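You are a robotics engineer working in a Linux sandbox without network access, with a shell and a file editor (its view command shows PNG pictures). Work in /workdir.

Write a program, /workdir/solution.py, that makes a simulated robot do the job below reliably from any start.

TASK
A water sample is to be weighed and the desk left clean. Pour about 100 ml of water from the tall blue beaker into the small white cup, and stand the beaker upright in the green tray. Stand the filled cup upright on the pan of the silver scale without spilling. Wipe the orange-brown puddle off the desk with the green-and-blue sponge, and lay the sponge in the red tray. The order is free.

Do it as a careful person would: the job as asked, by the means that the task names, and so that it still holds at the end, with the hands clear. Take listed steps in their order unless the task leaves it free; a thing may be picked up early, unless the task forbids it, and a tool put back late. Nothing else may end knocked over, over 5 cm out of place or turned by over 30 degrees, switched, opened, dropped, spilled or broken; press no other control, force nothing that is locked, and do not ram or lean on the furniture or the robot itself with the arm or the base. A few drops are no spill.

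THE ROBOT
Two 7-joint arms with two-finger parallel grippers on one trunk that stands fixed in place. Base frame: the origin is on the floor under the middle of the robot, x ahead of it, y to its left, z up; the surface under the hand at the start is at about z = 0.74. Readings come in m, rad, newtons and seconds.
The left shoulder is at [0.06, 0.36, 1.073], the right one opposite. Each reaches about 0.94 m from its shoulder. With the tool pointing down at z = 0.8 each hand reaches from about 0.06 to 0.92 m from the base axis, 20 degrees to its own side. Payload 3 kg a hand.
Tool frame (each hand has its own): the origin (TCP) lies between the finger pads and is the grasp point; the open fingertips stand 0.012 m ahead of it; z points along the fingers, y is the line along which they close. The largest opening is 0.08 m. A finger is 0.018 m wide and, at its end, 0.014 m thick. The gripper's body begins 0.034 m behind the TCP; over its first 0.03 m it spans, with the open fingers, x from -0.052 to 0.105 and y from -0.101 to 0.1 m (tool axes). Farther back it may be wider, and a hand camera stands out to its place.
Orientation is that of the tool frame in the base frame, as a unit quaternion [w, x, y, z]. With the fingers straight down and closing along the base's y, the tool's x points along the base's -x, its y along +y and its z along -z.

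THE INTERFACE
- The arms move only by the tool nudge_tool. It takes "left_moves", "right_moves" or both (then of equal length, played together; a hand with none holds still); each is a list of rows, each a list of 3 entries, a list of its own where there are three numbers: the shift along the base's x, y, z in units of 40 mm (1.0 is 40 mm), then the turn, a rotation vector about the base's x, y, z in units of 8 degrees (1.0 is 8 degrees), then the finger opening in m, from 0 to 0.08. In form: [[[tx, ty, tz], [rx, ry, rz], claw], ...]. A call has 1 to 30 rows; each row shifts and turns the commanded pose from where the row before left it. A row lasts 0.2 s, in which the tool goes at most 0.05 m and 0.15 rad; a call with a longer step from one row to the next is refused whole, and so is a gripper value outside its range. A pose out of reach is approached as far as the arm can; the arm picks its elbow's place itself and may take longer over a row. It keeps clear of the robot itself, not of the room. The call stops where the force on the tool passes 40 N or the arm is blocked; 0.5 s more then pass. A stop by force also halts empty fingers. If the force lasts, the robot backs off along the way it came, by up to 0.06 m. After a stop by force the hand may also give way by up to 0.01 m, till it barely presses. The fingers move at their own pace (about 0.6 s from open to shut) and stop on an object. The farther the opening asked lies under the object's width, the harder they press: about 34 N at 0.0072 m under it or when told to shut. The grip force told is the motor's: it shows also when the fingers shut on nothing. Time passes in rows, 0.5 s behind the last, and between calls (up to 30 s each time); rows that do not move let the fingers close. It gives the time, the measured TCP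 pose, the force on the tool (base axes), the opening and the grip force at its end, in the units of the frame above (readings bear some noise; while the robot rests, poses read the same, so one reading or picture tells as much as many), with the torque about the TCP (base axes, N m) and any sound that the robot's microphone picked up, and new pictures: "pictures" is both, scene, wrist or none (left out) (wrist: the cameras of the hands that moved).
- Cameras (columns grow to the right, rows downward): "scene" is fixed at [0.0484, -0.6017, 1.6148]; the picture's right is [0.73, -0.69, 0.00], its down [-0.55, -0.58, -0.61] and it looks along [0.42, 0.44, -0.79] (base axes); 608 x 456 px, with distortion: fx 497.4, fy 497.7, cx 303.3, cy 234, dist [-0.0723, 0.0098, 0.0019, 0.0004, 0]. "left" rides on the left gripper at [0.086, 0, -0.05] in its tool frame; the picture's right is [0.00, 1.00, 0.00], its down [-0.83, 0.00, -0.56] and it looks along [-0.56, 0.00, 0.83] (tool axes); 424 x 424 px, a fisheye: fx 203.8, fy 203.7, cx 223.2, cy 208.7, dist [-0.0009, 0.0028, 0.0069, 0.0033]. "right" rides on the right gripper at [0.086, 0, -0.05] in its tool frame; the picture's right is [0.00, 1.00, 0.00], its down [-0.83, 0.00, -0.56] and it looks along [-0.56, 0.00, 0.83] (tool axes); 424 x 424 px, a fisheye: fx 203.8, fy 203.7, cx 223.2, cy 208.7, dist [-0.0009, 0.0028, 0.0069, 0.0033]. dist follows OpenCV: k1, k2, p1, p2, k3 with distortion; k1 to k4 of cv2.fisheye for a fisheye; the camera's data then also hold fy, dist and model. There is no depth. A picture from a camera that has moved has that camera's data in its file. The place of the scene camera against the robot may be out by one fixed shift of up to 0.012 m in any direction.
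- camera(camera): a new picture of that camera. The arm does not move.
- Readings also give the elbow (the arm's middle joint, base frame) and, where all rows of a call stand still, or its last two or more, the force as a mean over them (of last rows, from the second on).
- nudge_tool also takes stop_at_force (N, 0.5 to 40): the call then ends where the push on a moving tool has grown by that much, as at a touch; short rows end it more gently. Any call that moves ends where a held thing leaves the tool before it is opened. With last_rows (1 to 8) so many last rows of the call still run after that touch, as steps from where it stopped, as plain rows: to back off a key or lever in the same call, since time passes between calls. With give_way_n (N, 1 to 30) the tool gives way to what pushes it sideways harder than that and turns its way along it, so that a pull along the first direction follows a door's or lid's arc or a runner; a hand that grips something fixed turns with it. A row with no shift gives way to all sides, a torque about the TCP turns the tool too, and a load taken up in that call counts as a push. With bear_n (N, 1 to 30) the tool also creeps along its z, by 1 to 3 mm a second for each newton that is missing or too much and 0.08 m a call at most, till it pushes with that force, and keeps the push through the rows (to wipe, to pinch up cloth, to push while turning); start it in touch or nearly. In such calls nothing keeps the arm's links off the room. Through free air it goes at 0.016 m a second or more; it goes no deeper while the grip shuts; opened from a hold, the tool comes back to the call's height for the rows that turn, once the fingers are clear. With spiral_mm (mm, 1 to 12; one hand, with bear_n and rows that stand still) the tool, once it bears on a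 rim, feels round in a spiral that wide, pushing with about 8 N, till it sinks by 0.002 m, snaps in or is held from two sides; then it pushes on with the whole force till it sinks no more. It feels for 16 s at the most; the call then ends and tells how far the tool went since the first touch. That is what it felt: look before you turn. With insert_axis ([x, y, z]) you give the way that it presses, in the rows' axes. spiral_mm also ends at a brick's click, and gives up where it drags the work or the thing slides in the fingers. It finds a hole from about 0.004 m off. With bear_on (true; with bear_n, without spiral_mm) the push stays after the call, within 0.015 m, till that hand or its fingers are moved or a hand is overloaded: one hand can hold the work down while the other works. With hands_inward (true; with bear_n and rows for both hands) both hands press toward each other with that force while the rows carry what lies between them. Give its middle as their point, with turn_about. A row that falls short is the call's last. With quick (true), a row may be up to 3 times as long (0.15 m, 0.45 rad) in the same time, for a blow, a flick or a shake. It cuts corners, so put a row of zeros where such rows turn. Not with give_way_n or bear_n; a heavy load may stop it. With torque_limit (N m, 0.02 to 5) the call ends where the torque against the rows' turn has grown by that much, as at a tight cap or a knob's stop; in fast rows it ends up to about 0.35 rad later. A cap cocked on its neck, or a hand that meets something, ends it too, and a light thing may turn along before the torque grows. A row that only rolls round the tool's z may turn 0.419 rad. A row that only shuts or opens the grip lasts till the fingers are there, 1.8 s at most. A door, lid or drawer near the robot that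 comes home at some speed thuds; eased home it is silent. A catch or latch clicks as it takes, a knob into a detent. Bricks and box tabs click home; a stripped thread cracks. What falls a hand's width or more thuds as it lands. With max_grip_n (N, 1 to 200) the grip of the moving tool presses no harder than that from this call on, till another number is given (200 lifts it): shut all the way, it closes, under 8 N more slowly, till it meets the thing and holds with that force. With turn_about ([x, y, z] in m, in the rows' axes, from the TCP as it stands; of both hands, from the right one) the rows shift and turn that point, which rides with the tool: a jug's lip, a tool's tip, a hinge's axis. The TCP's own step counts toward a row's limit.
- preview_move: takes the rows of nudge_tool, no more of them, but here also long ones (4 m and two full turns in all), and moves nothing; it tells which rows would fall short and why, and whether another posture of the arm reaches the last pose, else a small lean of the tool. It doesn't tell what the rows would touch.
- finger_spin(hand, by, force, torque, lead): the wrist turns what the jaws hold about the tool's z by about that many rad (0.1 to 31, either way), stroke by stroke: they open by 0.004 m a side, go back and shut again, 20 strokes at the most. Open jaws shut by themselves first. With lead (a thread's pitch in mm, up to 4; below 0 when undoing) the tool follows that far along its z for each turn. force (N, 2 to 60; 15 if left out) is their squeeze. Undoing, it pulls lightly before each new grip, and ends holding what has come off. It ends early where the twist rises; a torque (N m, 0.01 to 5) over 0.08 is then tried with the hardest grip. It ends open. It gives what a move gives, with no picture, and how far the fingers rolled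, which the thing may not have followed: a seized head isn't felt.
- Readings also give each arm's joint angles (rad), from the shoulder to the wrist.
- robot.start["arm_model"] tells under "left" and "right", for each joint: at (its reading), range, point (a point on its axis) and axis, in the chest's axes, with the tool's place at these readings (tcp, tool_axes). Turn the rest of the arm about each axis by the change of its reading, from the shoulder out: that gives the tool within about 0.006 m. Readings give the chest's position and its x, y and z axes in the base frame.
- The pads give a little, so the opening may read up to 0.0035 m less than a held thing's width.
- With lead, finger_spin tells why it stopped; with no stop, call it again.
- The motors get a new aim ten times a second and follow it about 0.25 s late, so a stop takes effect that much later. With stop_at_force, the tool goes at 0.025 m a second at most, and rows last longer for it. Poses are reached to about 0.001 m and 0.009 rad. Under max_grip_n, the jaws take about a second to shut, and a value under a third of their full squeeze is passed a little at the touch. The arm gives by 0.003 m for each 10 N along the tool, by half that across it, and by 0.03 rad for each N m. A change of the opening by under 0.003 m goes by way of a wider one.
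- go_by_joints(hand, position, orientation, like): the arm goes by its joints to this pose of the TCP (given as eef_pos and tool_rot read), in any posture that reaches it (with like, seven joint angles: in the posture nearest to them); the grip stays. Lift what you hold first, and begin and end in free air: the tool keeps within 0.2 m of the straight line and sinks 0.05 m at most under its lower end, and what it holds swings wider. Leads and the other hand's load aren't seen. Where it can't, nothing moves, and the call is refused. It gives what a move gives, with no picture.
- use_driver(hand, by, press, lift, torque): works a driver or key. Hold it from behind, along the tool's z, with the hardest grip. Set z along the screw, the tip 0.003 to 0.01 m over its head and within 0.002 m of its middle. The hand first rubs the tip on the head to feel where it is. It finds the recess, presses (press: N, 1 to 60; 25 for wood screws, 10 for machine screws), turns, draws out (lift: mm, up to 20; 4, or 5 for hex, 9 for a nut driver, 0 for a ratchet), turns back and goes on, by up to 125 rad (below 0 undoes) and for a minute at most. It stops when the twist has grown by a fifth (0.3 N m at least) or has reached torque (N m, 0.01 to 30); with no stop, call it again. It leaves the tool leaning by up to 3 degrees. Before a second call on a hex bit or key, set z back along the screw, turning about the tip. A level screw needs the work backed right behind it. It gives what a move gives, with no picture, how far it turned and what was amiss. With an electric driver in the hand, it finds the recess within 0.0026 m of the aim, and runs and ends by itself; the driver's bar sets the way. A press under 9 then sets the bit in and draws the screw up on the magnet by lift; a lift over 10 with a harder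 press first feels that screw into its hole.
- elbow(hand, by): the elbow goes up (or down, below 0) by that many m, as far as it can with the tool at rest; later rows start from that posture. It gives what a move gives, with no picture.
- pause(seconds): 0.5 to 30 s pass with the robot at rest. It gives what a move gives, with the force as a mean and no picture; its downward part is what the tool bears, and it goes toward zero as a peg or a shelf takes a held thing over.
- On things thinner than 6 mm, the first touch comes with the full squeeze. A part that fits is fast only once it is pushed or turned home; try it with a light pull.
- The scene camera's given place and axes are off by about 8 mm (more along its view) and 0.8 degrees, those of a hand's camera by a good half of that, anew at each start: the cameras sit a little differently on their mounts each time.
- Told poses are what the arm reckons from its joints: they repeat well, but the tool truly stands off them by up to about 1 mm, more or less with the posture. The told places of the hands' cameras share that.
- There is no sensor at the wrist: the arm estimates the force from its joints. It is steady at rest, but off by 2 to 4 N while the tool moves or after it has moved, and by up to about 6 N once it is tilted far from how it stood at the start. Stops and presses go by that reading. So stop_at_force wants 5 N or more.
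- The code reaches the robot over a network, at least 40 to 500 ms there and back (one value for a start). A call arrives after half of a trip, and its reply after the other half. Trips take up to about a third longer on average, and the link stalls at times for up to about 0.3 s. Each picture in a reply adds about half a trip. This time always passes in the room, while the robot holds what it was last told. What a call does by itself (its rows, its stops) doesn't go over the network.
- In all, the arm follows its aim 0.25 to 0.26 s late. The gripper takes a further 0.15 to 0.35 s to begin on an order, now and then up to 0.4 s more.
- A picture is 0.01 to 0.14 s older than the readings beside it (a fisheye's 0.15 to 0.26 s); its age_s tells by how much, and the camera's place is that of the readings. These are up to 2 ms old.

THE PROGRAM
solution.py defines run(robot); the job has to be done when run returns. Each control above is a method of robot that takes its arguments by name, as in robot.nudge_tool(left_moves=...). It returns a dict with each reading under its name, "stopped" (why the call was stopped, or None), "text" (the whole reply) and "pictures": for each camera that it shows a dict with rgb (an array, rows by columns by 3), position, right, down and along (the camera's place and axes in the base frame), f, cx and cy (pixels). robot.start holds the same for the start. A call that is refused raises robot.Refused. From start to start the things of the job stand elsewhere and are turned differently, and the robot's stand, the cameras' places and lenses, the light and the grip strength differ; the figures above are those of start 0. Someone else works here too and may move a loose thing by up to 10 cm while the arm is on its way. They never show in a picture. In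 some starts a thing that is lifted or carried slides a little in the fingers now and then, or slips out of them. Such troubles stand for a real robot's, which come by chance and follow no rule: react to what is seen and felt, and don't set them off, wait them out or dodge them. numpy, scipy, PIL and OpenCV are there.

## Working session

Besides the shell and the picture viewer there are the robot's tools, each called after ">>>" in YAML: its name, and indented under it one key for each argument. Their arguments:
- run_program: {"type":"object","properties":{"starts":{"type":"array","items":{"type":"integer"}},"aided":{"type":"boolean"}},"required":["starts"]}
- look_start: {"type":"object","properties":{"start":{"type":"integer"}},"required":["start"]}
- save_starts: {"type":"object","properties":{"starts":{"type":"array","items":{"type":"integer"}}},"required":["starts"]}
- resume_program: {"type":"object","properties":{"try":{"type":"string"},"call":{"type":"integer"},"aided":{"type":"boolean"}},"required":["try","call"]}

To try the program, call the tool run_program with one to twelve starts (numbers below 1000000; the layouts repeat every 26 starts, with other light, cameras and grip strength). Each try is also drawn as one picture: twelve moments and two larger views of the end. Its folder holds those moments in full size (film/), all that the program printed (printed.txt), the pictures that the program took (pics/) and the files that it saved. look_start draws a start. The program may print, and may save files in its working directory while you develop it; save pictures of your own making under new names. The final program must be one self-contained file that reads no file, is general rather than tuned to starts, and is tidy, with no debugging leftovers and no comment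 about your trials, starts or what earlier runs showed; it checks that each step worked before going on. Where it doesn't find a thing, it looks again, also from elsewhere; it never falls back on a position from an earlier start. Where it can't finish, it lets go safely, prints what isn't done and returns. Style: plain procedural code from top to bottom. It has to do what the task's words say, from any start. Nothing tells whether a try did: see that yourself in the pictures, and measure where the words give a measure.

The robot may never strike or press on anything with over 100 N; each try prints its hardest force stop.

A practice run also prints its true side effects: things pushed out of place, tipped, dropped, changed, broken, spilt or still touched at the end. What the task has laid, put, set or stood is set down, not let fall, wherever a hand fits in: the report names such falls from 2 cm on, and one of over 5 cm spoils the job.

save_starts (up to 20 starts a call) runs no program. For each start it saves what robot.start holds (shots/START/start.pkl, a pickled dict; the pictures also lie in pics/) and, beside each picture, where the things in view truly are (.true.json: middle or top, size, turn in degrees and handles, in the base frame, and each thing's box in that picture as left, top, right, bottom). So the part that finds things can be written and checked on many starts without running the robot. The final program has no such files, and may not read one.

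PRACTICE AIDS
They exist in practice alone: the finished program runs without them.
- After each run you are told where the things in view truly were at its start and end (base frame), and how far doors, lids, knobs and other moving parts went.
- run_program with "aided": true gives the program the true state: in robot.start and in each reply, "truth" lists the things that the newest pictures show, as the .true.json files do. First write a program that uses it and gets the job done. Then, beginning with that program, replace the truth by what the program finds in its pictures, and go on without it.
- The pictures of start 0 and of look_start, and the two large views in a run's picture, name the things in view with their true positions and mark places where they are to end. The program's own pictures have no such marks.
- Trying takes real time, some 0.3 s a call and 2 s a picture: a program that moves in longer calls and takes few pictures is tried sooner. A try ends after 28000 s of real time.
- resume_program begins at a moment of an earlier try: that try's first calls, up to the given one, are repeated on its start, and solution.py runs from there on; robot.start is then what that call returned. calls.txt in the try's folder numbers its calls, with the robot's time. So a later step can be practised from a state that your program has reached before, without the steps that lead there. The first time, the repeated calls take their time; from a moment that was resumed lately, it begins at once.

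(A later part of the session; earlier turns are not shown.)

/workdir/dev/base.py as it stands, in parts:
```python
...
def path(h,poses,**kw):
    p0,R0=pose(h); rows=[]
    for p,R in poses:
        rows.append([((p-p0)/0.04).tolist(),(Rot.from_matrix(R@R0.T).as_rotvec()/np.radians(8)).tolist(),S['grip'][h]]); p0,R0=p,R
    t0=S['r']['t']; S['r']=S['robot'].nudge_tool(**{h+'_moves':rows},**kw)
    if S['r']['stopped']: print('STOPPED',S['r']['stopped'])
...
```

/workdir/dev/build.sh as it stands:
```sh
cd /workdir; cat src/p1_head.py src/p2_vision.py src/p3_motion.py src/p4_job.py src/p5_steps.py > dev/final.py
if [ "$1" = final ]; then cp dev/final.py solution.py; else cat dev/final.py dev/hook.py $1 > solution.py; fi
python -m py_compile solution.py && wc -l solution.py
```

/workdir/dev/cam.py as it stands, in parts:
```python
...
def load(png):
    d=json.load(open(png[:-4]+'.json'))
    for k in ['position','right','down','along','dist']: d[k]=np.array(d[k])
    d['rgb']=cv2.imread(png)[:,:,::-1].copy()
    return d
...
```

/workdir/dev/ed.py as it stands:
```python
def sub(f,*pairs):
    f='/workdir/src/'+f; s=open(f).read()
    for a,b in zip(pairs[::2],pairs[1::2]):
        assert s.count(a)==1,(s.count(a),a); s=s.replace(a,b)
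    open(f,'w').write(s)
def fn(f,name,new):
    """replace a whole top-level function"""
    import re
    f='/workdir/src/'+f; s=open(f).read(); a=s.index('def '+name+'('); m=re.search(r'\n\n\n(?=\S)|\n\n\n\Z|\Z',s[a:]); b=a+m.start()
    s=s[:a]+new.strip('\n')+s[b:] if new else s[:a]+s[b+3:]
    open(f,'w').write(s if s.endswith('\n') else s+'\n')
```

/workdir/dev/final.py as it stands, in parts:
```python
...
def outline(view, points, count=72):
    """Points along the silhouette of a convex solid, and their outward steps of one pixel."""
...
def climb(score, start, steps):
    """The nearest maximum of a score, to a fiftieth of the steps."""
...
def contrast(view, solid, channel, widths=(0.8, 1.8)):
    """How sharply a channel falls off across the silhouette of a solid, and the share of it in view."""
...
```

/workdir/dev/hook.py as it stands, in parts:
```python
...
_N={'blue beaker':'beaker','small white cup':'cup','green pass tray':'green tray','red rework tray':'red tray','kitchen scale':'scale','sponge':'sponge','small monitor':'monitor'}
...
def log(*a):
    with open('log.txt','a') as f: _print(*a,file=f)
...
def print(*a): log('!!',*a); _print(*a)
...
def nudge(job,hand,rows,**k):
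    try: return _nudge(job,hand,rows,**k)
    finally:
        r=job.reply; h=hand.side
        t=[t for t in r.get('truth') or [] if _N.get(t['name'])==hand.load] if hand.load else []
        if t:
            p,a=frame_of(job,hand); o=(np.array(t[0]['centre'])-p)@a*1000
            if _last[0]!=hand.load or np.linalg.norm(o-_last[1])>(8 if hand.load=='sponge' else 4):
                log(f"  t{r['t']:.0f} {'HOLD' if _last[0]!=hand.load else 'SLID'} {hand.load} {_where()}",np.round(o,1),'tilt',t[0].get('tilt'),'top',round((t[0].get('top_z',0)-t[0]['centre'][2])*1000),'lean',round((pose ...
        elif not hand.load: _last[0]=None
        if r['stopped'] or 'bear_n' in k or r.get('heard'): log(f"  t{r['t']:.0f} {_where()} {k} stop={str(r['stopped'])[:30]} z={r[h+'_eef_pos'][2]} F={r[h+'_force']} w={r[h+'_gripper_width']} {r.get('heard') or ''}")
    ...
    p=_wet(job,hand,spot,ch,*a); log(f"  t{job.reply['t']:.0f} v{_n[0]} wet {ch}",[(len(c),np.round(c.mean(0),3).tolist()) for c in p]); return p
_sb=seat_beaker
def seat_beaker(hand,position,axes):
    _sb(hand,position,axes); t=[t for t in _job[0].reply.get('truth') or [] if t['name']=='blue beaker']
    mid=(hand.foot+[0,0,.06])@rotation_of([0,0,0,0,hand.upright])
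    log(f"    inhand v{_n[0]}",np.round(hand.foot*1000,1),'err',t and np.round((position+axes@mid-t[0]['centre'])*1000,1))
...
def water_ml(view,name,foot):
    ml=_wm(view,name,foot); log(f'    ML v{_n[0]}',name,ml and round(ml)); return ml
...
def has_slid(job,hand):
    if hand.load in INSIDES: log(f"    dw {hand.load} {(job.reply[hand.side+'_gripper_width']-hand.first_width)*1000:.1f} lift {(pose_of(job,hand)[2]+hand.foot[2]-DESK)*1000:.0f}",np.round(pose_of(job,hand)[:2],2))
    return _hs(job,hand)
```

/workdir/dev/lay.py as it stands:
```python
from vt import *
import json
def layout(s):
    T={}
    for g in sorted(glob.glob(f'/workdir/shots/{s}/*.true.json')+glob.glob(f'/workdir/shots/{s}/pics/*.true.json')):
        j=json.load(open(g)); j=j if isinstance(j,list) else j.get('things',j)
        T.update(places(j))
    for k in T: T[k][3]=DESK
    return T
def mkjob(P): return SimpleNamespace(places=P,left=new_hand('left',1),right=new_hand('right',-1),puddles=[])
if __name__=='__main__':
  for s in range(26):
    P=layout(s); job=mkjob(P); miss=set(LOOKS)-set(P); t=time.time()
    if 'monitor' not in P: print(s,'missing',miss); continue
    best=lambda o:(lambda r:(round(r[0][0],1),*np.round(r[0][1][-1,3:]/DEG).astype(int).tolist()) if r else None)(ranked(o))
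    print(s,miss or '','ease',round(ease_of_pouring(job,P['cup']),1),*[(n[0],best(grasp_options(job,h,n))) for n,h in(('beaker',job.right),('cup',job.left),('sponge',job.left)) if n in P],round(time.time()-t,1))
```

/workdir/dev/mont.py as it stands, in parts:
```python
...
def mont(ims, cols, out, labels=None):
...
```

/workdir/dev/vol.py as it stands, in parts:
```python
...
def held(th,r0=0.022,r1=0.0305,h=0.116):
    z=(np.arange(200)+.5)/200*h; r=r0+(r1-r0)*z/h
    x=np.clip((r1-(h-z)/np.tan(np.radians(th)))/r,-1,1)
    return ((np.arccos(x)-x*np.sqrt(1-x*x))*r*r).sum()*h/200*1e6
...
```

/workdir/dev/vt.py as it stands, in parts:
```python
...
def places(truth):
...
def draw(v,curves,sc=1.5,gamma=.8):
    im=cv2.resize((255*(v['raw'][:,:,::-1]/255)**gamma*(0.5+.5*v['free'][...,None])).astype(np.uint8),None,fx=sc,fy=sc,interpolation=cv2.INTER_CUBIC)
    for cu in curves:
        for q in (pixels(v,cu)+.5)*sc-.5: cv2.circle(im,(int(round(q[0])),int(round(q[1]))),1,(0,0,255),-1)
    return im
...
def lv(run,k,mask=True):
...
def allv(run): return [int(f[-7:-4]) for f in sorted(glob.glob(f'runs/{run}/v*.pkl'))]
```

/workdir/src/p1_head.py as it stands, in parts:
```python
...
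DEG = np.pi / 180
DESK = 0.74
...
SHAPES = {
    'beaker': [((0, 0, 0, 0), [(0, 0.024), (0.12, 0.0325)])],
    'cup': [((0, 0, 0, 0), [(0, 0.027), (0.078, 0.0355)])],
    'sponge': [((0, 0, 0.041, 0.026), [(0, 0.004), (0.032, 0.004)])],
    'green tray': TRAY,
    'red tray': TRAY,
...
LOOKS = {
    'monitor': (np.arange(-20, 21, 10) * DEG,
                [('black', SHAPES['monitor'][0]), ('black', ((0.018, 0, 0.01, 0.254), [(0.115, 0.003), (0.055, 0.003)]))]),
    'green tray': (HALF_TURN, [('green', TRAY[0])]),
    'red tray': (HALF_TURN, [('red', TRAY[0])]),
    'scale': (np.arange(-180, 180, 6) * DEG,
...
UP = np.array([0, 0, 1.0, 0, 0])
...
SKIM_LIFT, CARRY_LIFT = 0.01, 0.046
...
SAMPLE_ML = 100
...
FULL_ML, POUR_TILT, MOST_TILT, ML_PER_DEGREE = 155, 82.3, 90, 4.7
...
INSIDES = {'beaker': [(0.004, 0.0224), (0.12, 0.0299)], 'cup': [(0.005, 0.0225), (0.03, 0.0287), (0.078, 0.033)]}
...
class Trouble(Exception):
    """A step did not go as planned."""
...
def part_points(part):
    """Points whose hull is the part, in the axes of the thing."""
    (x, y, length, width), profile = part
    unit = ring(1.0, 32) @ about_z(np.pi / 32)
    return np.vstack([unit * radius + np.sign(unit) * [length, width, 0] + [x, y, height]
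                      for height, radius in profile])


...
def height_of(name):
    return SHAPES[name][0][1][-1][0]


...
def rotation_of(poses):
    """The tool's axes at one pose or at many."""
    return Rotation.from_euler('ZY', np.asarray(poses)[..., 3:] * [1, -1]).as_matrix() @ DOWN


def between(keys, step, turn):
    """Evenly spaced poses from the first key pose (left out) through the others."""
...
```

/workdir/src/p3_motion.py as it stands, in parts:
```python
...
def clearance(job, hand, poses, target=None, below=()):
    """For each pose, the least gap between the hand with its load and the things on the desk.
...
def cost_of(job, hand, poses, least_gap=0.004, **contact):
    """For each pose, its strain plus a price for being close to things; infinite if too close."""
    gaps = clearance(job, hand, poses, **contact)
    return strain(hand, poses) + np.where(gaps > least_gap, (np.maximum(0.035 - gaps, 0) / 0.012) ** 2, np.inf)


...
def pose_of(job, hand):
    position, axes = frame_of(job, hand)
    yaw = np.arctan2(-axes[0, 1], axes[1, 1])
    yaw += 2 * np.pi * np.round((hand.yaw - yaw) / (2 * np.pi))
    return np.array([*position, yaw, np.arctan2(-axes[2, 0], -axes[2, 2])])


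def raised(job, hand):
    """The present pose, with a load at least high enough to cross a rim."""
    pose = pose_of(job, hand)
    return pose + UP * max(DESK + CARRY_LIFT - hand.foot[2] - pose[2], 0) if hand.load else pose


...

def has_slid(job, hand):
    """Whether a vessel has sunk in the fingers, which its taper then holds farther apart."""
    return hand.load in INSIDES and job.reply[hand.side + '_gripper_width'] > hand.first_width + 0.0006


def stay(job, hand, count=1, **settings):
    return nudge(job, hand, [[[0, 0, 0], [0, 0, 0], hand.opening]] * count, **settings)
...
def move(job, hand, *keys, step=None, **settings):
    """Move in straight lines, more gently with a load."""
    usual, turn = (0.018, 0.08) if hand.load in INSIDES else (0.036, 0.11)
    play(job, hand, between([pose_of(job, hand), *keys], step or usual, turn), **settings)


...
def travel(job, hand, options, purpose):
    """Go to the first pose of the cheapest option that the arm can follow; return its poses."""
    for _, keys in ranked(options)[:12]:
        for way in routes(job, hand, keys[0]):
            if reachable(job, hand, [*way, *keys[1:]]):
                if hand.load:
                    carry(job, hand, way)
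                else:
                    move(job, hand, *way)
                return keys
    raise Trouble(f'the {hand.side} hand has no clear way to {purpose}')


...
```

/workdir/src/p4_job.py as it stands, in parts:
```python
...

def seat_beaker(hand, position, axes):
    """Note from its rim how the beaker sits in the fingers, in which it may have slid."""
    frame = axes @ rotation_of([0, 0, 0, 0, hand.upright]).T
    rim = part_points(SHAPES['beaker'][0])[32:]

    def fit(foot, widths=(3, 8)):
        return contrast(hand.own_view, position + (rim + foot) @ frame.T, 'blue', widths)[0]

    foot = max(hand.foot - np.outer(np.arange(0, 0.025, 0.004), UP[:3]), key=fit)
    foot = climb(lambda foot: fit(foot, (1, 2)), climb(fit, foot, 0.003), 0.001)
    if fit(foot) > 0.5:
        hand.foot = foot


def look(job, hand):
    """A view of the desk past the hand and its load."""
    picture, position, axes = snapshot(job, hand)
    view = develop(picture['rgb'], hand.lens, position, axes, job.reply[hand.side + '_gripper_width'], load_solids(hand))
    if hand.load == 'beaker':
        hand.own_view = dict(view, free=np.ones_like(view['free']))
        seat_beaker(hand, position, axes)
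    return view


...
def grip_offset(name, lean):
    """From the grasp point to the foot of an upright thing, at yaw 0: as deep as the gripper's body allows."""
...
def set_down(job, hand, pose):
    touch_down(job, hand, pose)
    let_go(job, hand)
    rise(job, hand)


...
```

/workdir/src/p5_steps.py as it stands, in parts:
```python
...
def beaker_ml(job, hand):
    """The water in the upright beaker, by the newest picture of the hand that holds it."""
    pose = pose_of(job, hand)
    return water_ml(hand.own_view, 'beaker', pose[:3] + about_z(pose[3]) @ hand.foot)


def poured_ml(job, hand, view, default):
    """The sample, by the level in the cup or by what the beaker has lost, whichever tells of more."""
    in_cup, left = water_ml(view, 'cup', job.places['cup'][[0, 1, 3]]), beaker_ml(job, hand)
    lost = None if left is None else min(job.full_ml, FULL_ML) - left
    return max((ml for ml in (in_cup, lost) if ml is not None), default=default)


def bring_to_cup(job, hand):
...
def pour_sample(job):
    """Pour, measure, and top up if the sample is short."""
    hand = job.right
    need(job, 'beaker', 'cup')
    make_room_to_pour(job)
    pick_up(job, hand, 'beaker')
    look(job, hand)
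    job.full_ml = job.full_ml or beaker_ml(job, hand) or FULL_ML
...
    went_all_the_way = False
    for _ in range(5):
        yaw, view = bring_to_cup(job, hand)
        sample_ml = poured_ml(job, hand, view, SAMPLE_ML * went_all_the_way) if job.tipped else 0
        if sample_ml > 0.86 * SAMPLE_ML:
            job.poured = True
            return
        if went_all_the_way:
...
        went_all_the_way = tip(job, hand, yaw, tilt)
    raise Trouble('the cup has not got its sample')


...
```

```bash
cd /workdir; grep -n "" runs/040_start87/calls.txt | sed -n '28,40p' | cut -c1-100; cat > solution.py <<'E'
import numpy as np
def run(robot):
    def rep(r):
        print(round(r['t'],1),r['right_eef_pos'][2],r['right_gripper_width'],r['right_gripper_force'],str(r['stopped'])[11:50],[(np.round((np.array(t['centre'])-r['right_eef_pos'])*1000).tolist(),t['tilt']) for t in r.get('truth') or [] if 'beaker' in t['name']])
    rep(robot.start)
    Z=[[0,0,0],[0,0,0],0.0]
    rep(robot.nudge_tool(right_moves=[Z]*3,max_grip_n=200))
    for i in range(3): rep(robot.nudge_tool(right_moves=[Z]))
    rep(robot.nudge_tool(right_moves=[[[0,0,.125],[0,0,0],0.0]]*2))
    for i in range(3): rep(robot.nudge_tool(right_moves=[Z]))
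E
head -4 runs/040_start87/log.txt | cut -c1-150
```

```text
28:28 41.6 s nudge_tool
29:29 44.8 s preview_move
30:30 48.6 s nudge_tool
31:31 49.8 s nudge_tool
32:32 51.3 s nudge_tool
33:33 52.4 s nudge_tool
34:34 54.0 s nudge_tool
35:35 56.4 s nudge_tool
36:36 59.0 s nudge_tool
37:37 60.5 s nudge_tool
38:38 61.7 s nudge_tool
39:39 62.6 s preview_move
40:40 68.2 s nudge_tool
  t42 survey missing [] {'monitor': [0.658, -0.367], 'green tray': [0.403, -0.408], 'red tray': [0.776, 0.161], 'scale': [0.549, 0.208], 'beaker': [0.
  t50 v7 pour_sample>pick_up>arrive beaker SEEN err [ 0.1 -0.2] pose [0.492, -0.243, 0.9, 74.809, -35.009] moved {}
  t52 v8 pour_sample>pick_up beaker SEEN err [ 0.  -0.4] pose [0.492, -0.244, 0.889, 74.809, -35.009] moved {}
  t60 HOLD beaker pour_sample>pick_up>move [-29.7  -0.7  45.3] tilt 0 top -800 lean 0 w 0.0662
```

>>> resume_program:
  try: "040_start87"
  call: 35
  aided: true

```text
start 87: the program ran to its end; ended at 68 s after 8 calls; force stops 0; side effects: blue beaker is still touched; sponge was laid on the spill, not wiped over it; picture: runs/041_start87/film.png
truly, at the start (base frame, m): blue beaker middle [0.491, -0.245, 0.8], turned -8.0 degrees; small white cup middle [0.49, -0.121, 0.779], turned -81.0 degrees; green pass tray middle [0.403, -0.407, 0.752], turned -159.0 degrees; kitchen scale pan top [0.568, 0.208, 0.758], turned -90.0 degrees; sponge middle [0.367, 0.127, 0.756]; red rework tray middle [0.776, 0.162, 0.752], turned 92.0 degrees; kitchen scale tare button middle [0.464, 0.153, 0.759], slid to -0.0 (shut 0.0, open 0.002); small monitor middle [0.659, -0.366, 0.932], turned 90.0 degrees; kitchen scale middle [0.55, 0.208, 0.749], turned -90.0 degrees
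truly, at the end (base frame, m): blue beaker middle [0.491, -0.245, 0.8], turned -6.0 degrees; small white cup middle [0.49, -0.121, 0.779], turned -81.0 degrees; green pass tray middle [0.403, -0.407, 0.752], turned -159.0 degrees; kitchen scale pan top [0.568, 0.208, 0.758], turned -90.0 degrees; sponge middle [0.367, 0.127, 0.756]; red rework tray middle [0.776, 0.162, 0.752], turned 92.0 degrees; small monitor middle [0.659, -0.366, 0.932], turned 90.0 degrees; guide rail middle [0.778, -0.161, 0.751], turned 98.0 degrees; wire spool middle [0.798, -0.016, 0.755], turned 90.0 degrees; kitchen scale tare button middle [0.464, 0.153, 0.759], slid to -0.0 (shut 0.0, open 0.002)
truly, parts that move: kitchen scale tare button slides from 0 (shut) to 2 (open) mm: -0 at the start, -0 to -0 on the way, -0 at the end
56.4 0.8435 0.08 0.0  [([-0.0, -2.0, -43.0], 0)]
59.0 0.8434 0.064 20.7  [([-0.0, -2.0, -43.0], 0)]
60.1 0.8434 0.064 20.6  [([-0.0, -2.0, -43.0], 0)]
61.3 0.8434 0.064 20.5  [([-0.0, -2.0, -43.0], 0)]
62.4 0.8434 0.064 21.2  [([-0.0, -2.0, -43.0], 0)]
64.7 0.854 0.065 21.1  [([-1.0, -2.0, -54.0], 0)]
65.9 0.854 0.065 21.2  [([-1.0, -2.0, -54.0], 0)]
67.1 0.854 0.065 21.2  [([-1.0, -2.0, -54.0], 0)]
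68.3 0.854 0.065 21.0  [([-1.0, -2.0, -54.0], 0)]
```

```bash
cd /workdir; export PYTHONPATH=dev:$PYTHONPATH; cat > /tmp/sc.py <<'E'
from vt import *
ims=[];lab=[]
for run in [os.path.basename(r) for r in sorted(glob.glob('runs/021_*')+glob.glob('runs/025_*')+glob.glob('runs/035_*')+glob.glob('runs/040_*'))]:
  for k in allv(run):
    d=pickle.load(open(f'runs/{run}/v{k:03d}.pkl','rb'))
    if d['load']!='cup': continue
    t=[t for t in d['truth'] or [] if t['name']=='small white cup']
    v,d=lv(run,k,False); h=d['hand']; own=dict(v,free=np.ones_like(v['free']))
    frame=d['axes']@rotation_of([0,0,0,0,h.upright]).T
    rim=part_points(SHAPES['cup'][0])[32:]
    def fit(foot,w=(3,8)): return contrast(own,d['position']+(rim+foot)@frame.T,'cream',w)[0]
    f0=grip_offset('cup',h.upright)
    foot=max(f0-np.outer(np.arange(0,.033,.004),UP[:3]),key=fit)
    foot=climb(fit,foot,.003); foot=climb(lambda f:fit(f,(1,2)),foot,.001)
    e=(d['position']+frame@(foot+[0,0,.039])-t[0]['centre'])@frame*1000 if t else np.zeros(3)
    print(run[:3],run[-2:],k,np.round((foot-f0)*1000).astype(int).tolist(),'err',np.round(e).astype(int).tolist(),round(float(fit(foot)),2),end=' | ')
    if abs(e[2])>5 or abs(foot-f0)[2]>.008 or len(ims)<2:
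        ims.append(draw(own,[outline(own,d['position']+(rim+foot)@frame.T)[0]],1)); lab.append(f'{run[:3]} {run[-2:]}:{k}')
mont(ims[:10],5,'dev/v.png',lab[:10])
E
python /tmp/sc.py
```

```text
021 53 26 [2, 0, -18] err [3, 0, -1] 0.69 | 021 54 38 [-1, 0, -2] err [0, 0, -1] 0.64 | 021 55 18 [2, -1, -1] err [1, -1, 0] 0.75 | 021 56 18 [3, 0, -1] err [4, 0, 0] 0.71 | 021 57 18 [1, 0, -2] err [0, 0, -1] 0.71 | 021 58 18 [1, 1, 1] err [3, 1, -1] 0.58 | 021 59 18 [3, 1, -1] err [6, -1, -1] 0.64 | 021 60 18 [3, -1, -1] err [4, -1, -1] 0.6 | 021 61 18 [2, 0, -1] err [3, 0, -1] 0.6 | 021 62 18 [1, 1, 0] err [4, 2, 0] 0.6 | 021 63 18 [3, 0, -1] err [6, 0, -2] 0.6 | 021 64 18 [-4, -1, -17] err [3, 0, 0] 0.7 | 025 65 17 [2, 0, -1] err [0, 1, -1] 0.68 | 025 66 17 [1, 0, 0] err [0, 0, -1] 0.62 | 025 67 17 [0, 2, 0] err [2, 1, 0] 0.62 | 025 68 17 [-1, 0, 0] err [-1, 0, 0] 0.64 | 025 69 17 [2, 1, -2] err [3, 2, -3] 0.63 | 025 70 17 [3, 0, -1] err [4, 1, -2] 0.61 | 025 71 17 [0, 0, 1] err [0, 0, 0] 0.68 | 025 73 17 [-2, 0, 1] err [0, 1, 0] 0.68 | 025 74 17 [2, -2, 1] err [4, -2, 1] 0.55 | 025 74 18 [3, -2, 1] err [5, -2, 1] 0.59 | 025 75 17 [-2, 0, 0] err [0, 0, 0] 0.67 | 025 76 17 [523, -32, 1] err [527, -32, 1] 0.57 | 035 53 17 [0, 0, 0] err [0, 1, 0] 0.62 | 035 54 17 [0, 0, -1] err [0, -1, -1] 0.64 | 035 64 17 [6, 1, -2] err [6, 1, -1] 0.61 | 035 70 17 [3, 0, -1] err [4, 0, -1] 0.6 | 035 72 17 [-3, 0, -1] err [0, 0, 0] 0.6 | 035 77 17 [-1, 0, 0] err [-1, 0, 0] 0.64 | 035 78 17 [5, 1, 0] err [5, 1, -1] 0.71 | 035 79 17 [0, 0, 0] err [0, 0, 0] 0.6 | 035 80 17 [0, 0, -1] err [-1, 0, -1] 0.79 | 040 53 17 [0, 0, 0] err [0, 0, 0] 0.63 | 040 64 17 [2, -1, 1] err [3, -1, 0] 0.55 | 040 72 25 [-2, 0, -1] err [1, 0, -1] 0.61 | 040 81 17 [3, 0, -1] err [4, 0, -1] 0.68 | 040 82 17 [5, 1, -1] err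 [5, 1, -2] 0.63 | 040 83 17 [0, 1, 1] err [1, 1, 0] 0.67 | 040 84 17 [5, 3, -2] err [6, 3, -3] 0.57 | 040 85 17 [-2, 0, 0] err [-1, 1, -1] 0.63 | 040 86 17 [3, 0, 0] err [4, 0, -1] 0.58 | 040 87 33 [0, 0, 0] err [4, 1, 0] 0.69 | 040 88 17 [2, 2, 1] err [7, 2, 1] 0.63 | 040 89 17 [0, 0, 0] err [1, 1, 0] 0.65 | 
```

View /workdir/dev/v.png

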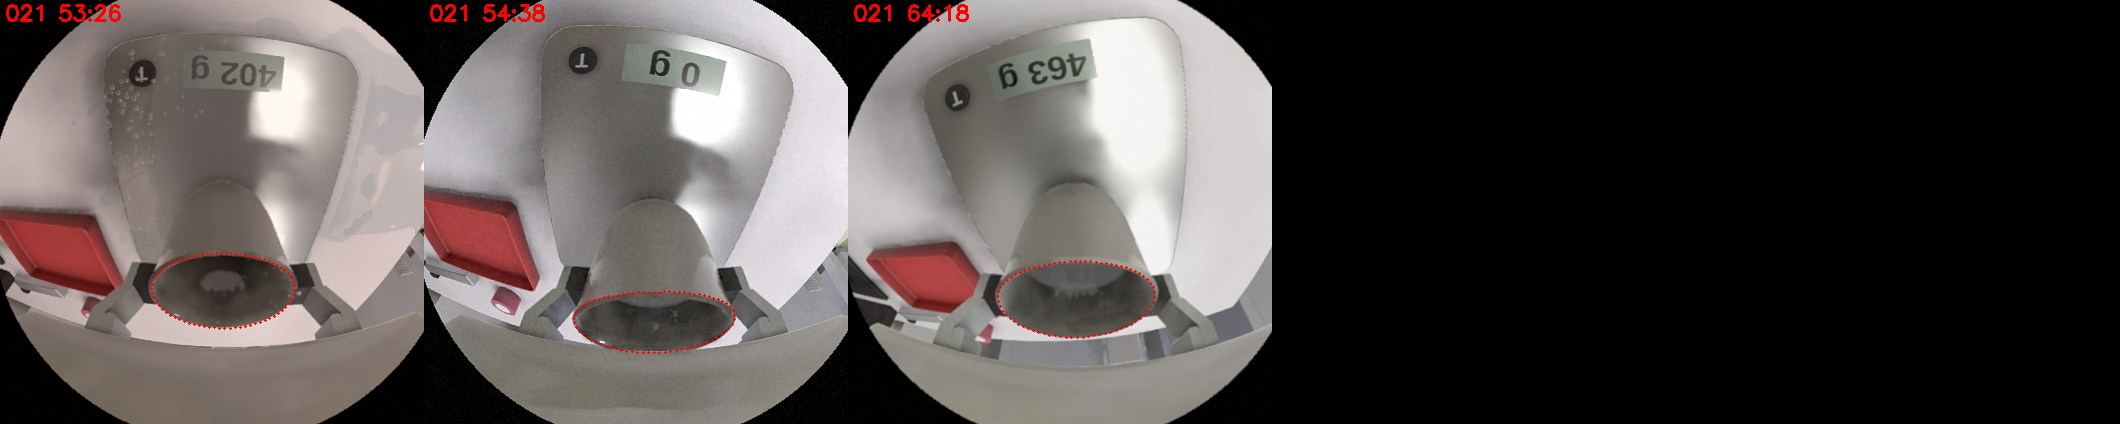

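```bash
cd /workdir/src; cat > /tmp/e.py <<'E'
from ed import *
fn('p4_job.py','seat_beaker','''
def seat_vessel(hand, position, axes):
    """Note from its rim how a vessel sits in the fingers, in which it may have slid."""
    frame = axes @ rotation_of([0, 0, 0, 0, hand.upright]).T
    rim = part_points(SHAPES[hand.load][0])[32:]
    channel = LOOKS[hand.load][1][0][0]

    def fit(foot, widths=(3, 8)):
        return contrast(hand.own_view, position + (rim + foot) @ frame.T, channel, widths)[0]

    foot = max(hand.foot - np.outer(np.arange(0, 0.033, 0.004), UP[:3]), key=fit)
    foot = climb(lambda foot: fit(foot, (1, 2)), climb(fit, foot, 0.003), 0.001)
    if fit(foot) > 0.5 and np.linalg.norm((foot - hand.foot)[:2]) < 0.012:
        hand.foot = foot
''')
sub('p4_job.py',"    if hand.load == 'beaker':\n","    if hand.load in INSIDES:\n","seat_beaker(hand","seat_vessel(hand")
fn('p3_motion.py','has_slid','''
def has_slid(job, hand):
    """Whether a vessel was seen to have sunk in the fingers, or its taper holds them farther apart."""
    return (hand.foot[2] < grip_offset(hand.load, hand.upright)[2] - 0.007
            or job.reply[hand.side + '_gripper_width'] > hand.first_width + 0.0008)
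''')
fn('p3_motion.py','carry','''
def check_grip(job, hand):
    """Stand a vessel down for a new grasp if it has slid and the desk below is free."""
    name, pose = hand.load, pose_of(job, hand)
    pose[2] = DESK - hand.foot[2]
    if has_slid(job, hand) and clearance(job, hand, pose[None])[0] > 0.002:
        set_down(job, hand, pose)
        raise Trouble(f'the {name} slid in the {hand.side} hand')


def carry(job, hand, way):
    """Take a vessel along a way: close over the desk as far as that is free, and higher only if it is well held."""
    check_grip(job, hand)
    start = raised(job, hand)
    high = np.array([start, *between([start, *way], 0.018, 0.08)])
    low = high + np.outer(DESK + SKIM_LIFT - hand.foot[2] - high[:, 2], UP)
    free = np.argmin([*np.isfinite(cost_of(job, hand, low, 0.02)), False])
    if free > 3:
        move(job, hand, *low[:free])
        check_grip(job, hand)
        high = high[free - 1:]
    if len(high) > 2:
        move(job, hand, high[0])
        look(job, hand)
        check_grip(job, hand)
    move(job, hand, *high)
''')
sub('p3_motion.py','''                if hand.load:
                    carry(job, hand, way)
                else:
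                    move(job, hand, *way)
''','''                if hand.load in INSIDES:
                    carry(job, hand, way)
                else:
                    move(job, hand, raised(job, hand), *way)
''')
fn('p5_steps.py','poured_ml','''
def poured_ml(job, hand, view, default):
    """The sample by the level in the cup, unless the beaker has lost much more than that."""
    in_cup, left = water_ml(view, 'cup', job.places['cup'][[0, 1, 3]]), beaker_ml(job, hand)
    lost = default if left is None else min(job.full_ml, FULL_ML) - left
    return max(lost, default) if in_cup is None else max(in_cup, lost - 15)
''')
sub('p5_steps.py',"0.86 * SAMPLE_ML","0.9 * SAMPLE_ML")
E
PYTHONPATH=../dev:$PYTHONPATH python /tmp/e.py; cd ..; python - <<'E'
s=open('/workdir/dev/hook.py').read()
s=s.replace("_sb=seat_beaker","_sb=seat_vessel").replace("def seat_beaker","def seat_vessel").replace("if t['name']=='blue beaker']","if _N.get(t['name'])==hand.load]").replace("hand.foot+[0,0,.06]","hand.foot+[0,0,height_of(hand.load)/2]")
open('/workdir/dev/hook.py','w').write(s)
E
sh dev/build.sh; sed -n '/^def pour_sample/,/^# ---/p' src/p5_steps.py
```

```text
1267 solution.py
def pour_sample(job):
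    """Pour, measure, and top up if the sample is short."""
    hand = job.right
    need(job, 'beaker', 'cup')
    make_room_to_pour(job)
    pick_up(job, hand, 'beaker')
    look(job, hand)
    job.full_ml = job.full_ml or beaker_ml(job, hand) or FULL_ML
    tilt = POUR_TILT - max(job.full_ml - 1.08 * FULL_ML, 0) / ML_PER_DEGREE
    went_all_the_way = False
    for _ in range(5):
        yaw, view = bring_to_cup(job, hand)
        sample_ml = poured_ml(job, hand, view, SAMPLE_ML * went_all_the_way) if job.tipped else 0
        if sample_ml > 0.9 * SAMPLE_ML:
            job.poured = True
            return
        if went_all_the_way:
            tilt = min(tilt + (SAMPLE_ML - sample_ml) / ML_PER_DEGREE - 1, MOST_TILT)
        went_all_the_way = tip(job, hand, yaw, tilt)
    raise Trouble('the cup has not got its sample')


# ---------------------------------------------------------------- wiping
```

```bash
cd /workdir; grep -H "moved {'" runs/*/log.txt | sed 's/runs.//;s/.log.txt//' | sed -E 's/ err .*moved/ moved/' | awk '{n=0; s=$0; sub(/.*moved/,"",s); gsub(/[^-0-9.]/," ",s); split(s,a," "); for(i in a) if (a[i]>20||a[i]<-20) n=1; if(n) print}' | cut -c1-160 | head -30; ls runs/*/log.txt | wc -l; cat runs/040_start87/printed.txt | head
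```

```text
025_start69:  t197 v24 stow>put_away>arrive red tray SEEN moved {'red tray': [-38.0, -27.0]}
025_start69:  t200 v25 stow>put_away>arrive red tray SEEN moved {'red tray': [34.0, 34.0]}
025_start69:  t204 v26 stow>put_away>arrive red tray SEEN moved {'red tray': [-34.0, -33.0]}
025_start69:  t208 v27 stow>put_away>arrive red tray SEEN moved {'red tray': [34.0, 33.0]}
025_start69:  t212 v28 stow>put_away>arrive red tray SEEN moved {'red tray': [-34.0, -33.0]}
025_start69:  t217 v29 stow>put_away>arrive red tray SEEN moved {'red tray': [34.0, 33.0]}
025_start72:  t357 v50 stow>pick_up>arrive sponge SEEN moved {'cup': [-68.0, 43.0]}
50
Trying to stand the cup on the scale: the cup slid in the left hand
Trying to stand the cup on the scale: the cup slid in the left hand
Done.
```

```bash
cd /workdir; export PYTHONPATH=dev:$PYTHONPATH; cat > /tmp/mv.py <<'E'
from lay import *
L={s:layout(s) for s in range(26)}
n=0
for r in sorted(glob.glob('runs/*/log.txt')):
    run=r.split('/')[1]; s=int(run.split('start')[1]); P=dict(L[s%26]); held=set(); out=[]
    ks=allv(run); n+=bool(ks)
    for k in ks:
        d=pickle.load(open(f'runs/{run}/v{k:03d}.pkl','rb')); held.add(d['load'])
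        for name,p in places(d['truth'] or []).items():
            if name in held or name not in P: continue
            if np.linalg.norm(p[:2]-P[name][:2])>.015: out.append((k,round(d['t']),name,np.round((p[:2]-P[name][:2])*1000).tolist(),round((p[2]-P[name][2])/DEG)))
            P[name]=p
    if out: print(run,out)
print(n)
E
python /tmp/mv.py
```

```text
018_start43 [(26, 242, 'red tray', [-6.0, -34.0], 1)]
018_start50 [(9, 62, 'cup', [-187.0, -17.0], 4)]
021_start53 [(18, 148, 'cup', [35.0, 51.0], 76)]
021_start54 [(26, 168, 'cup', [-92.0, -96.0], 33)]
025_start70 [(23, 196, 'sponge', [5.0, -18.0], -153)]
025_start72 [(17, 143, 'cup', [23.0, 80.0], -59)]
036_start81 [(19, 147, 'cup', [76.0, 41.0], 107)]
040_start72 [(17, 152, 'cup', [154.0, 174.0], 3)]
040_start87 [(17, 161, 'cup', [41.0, 189.0], 2)]
50
```

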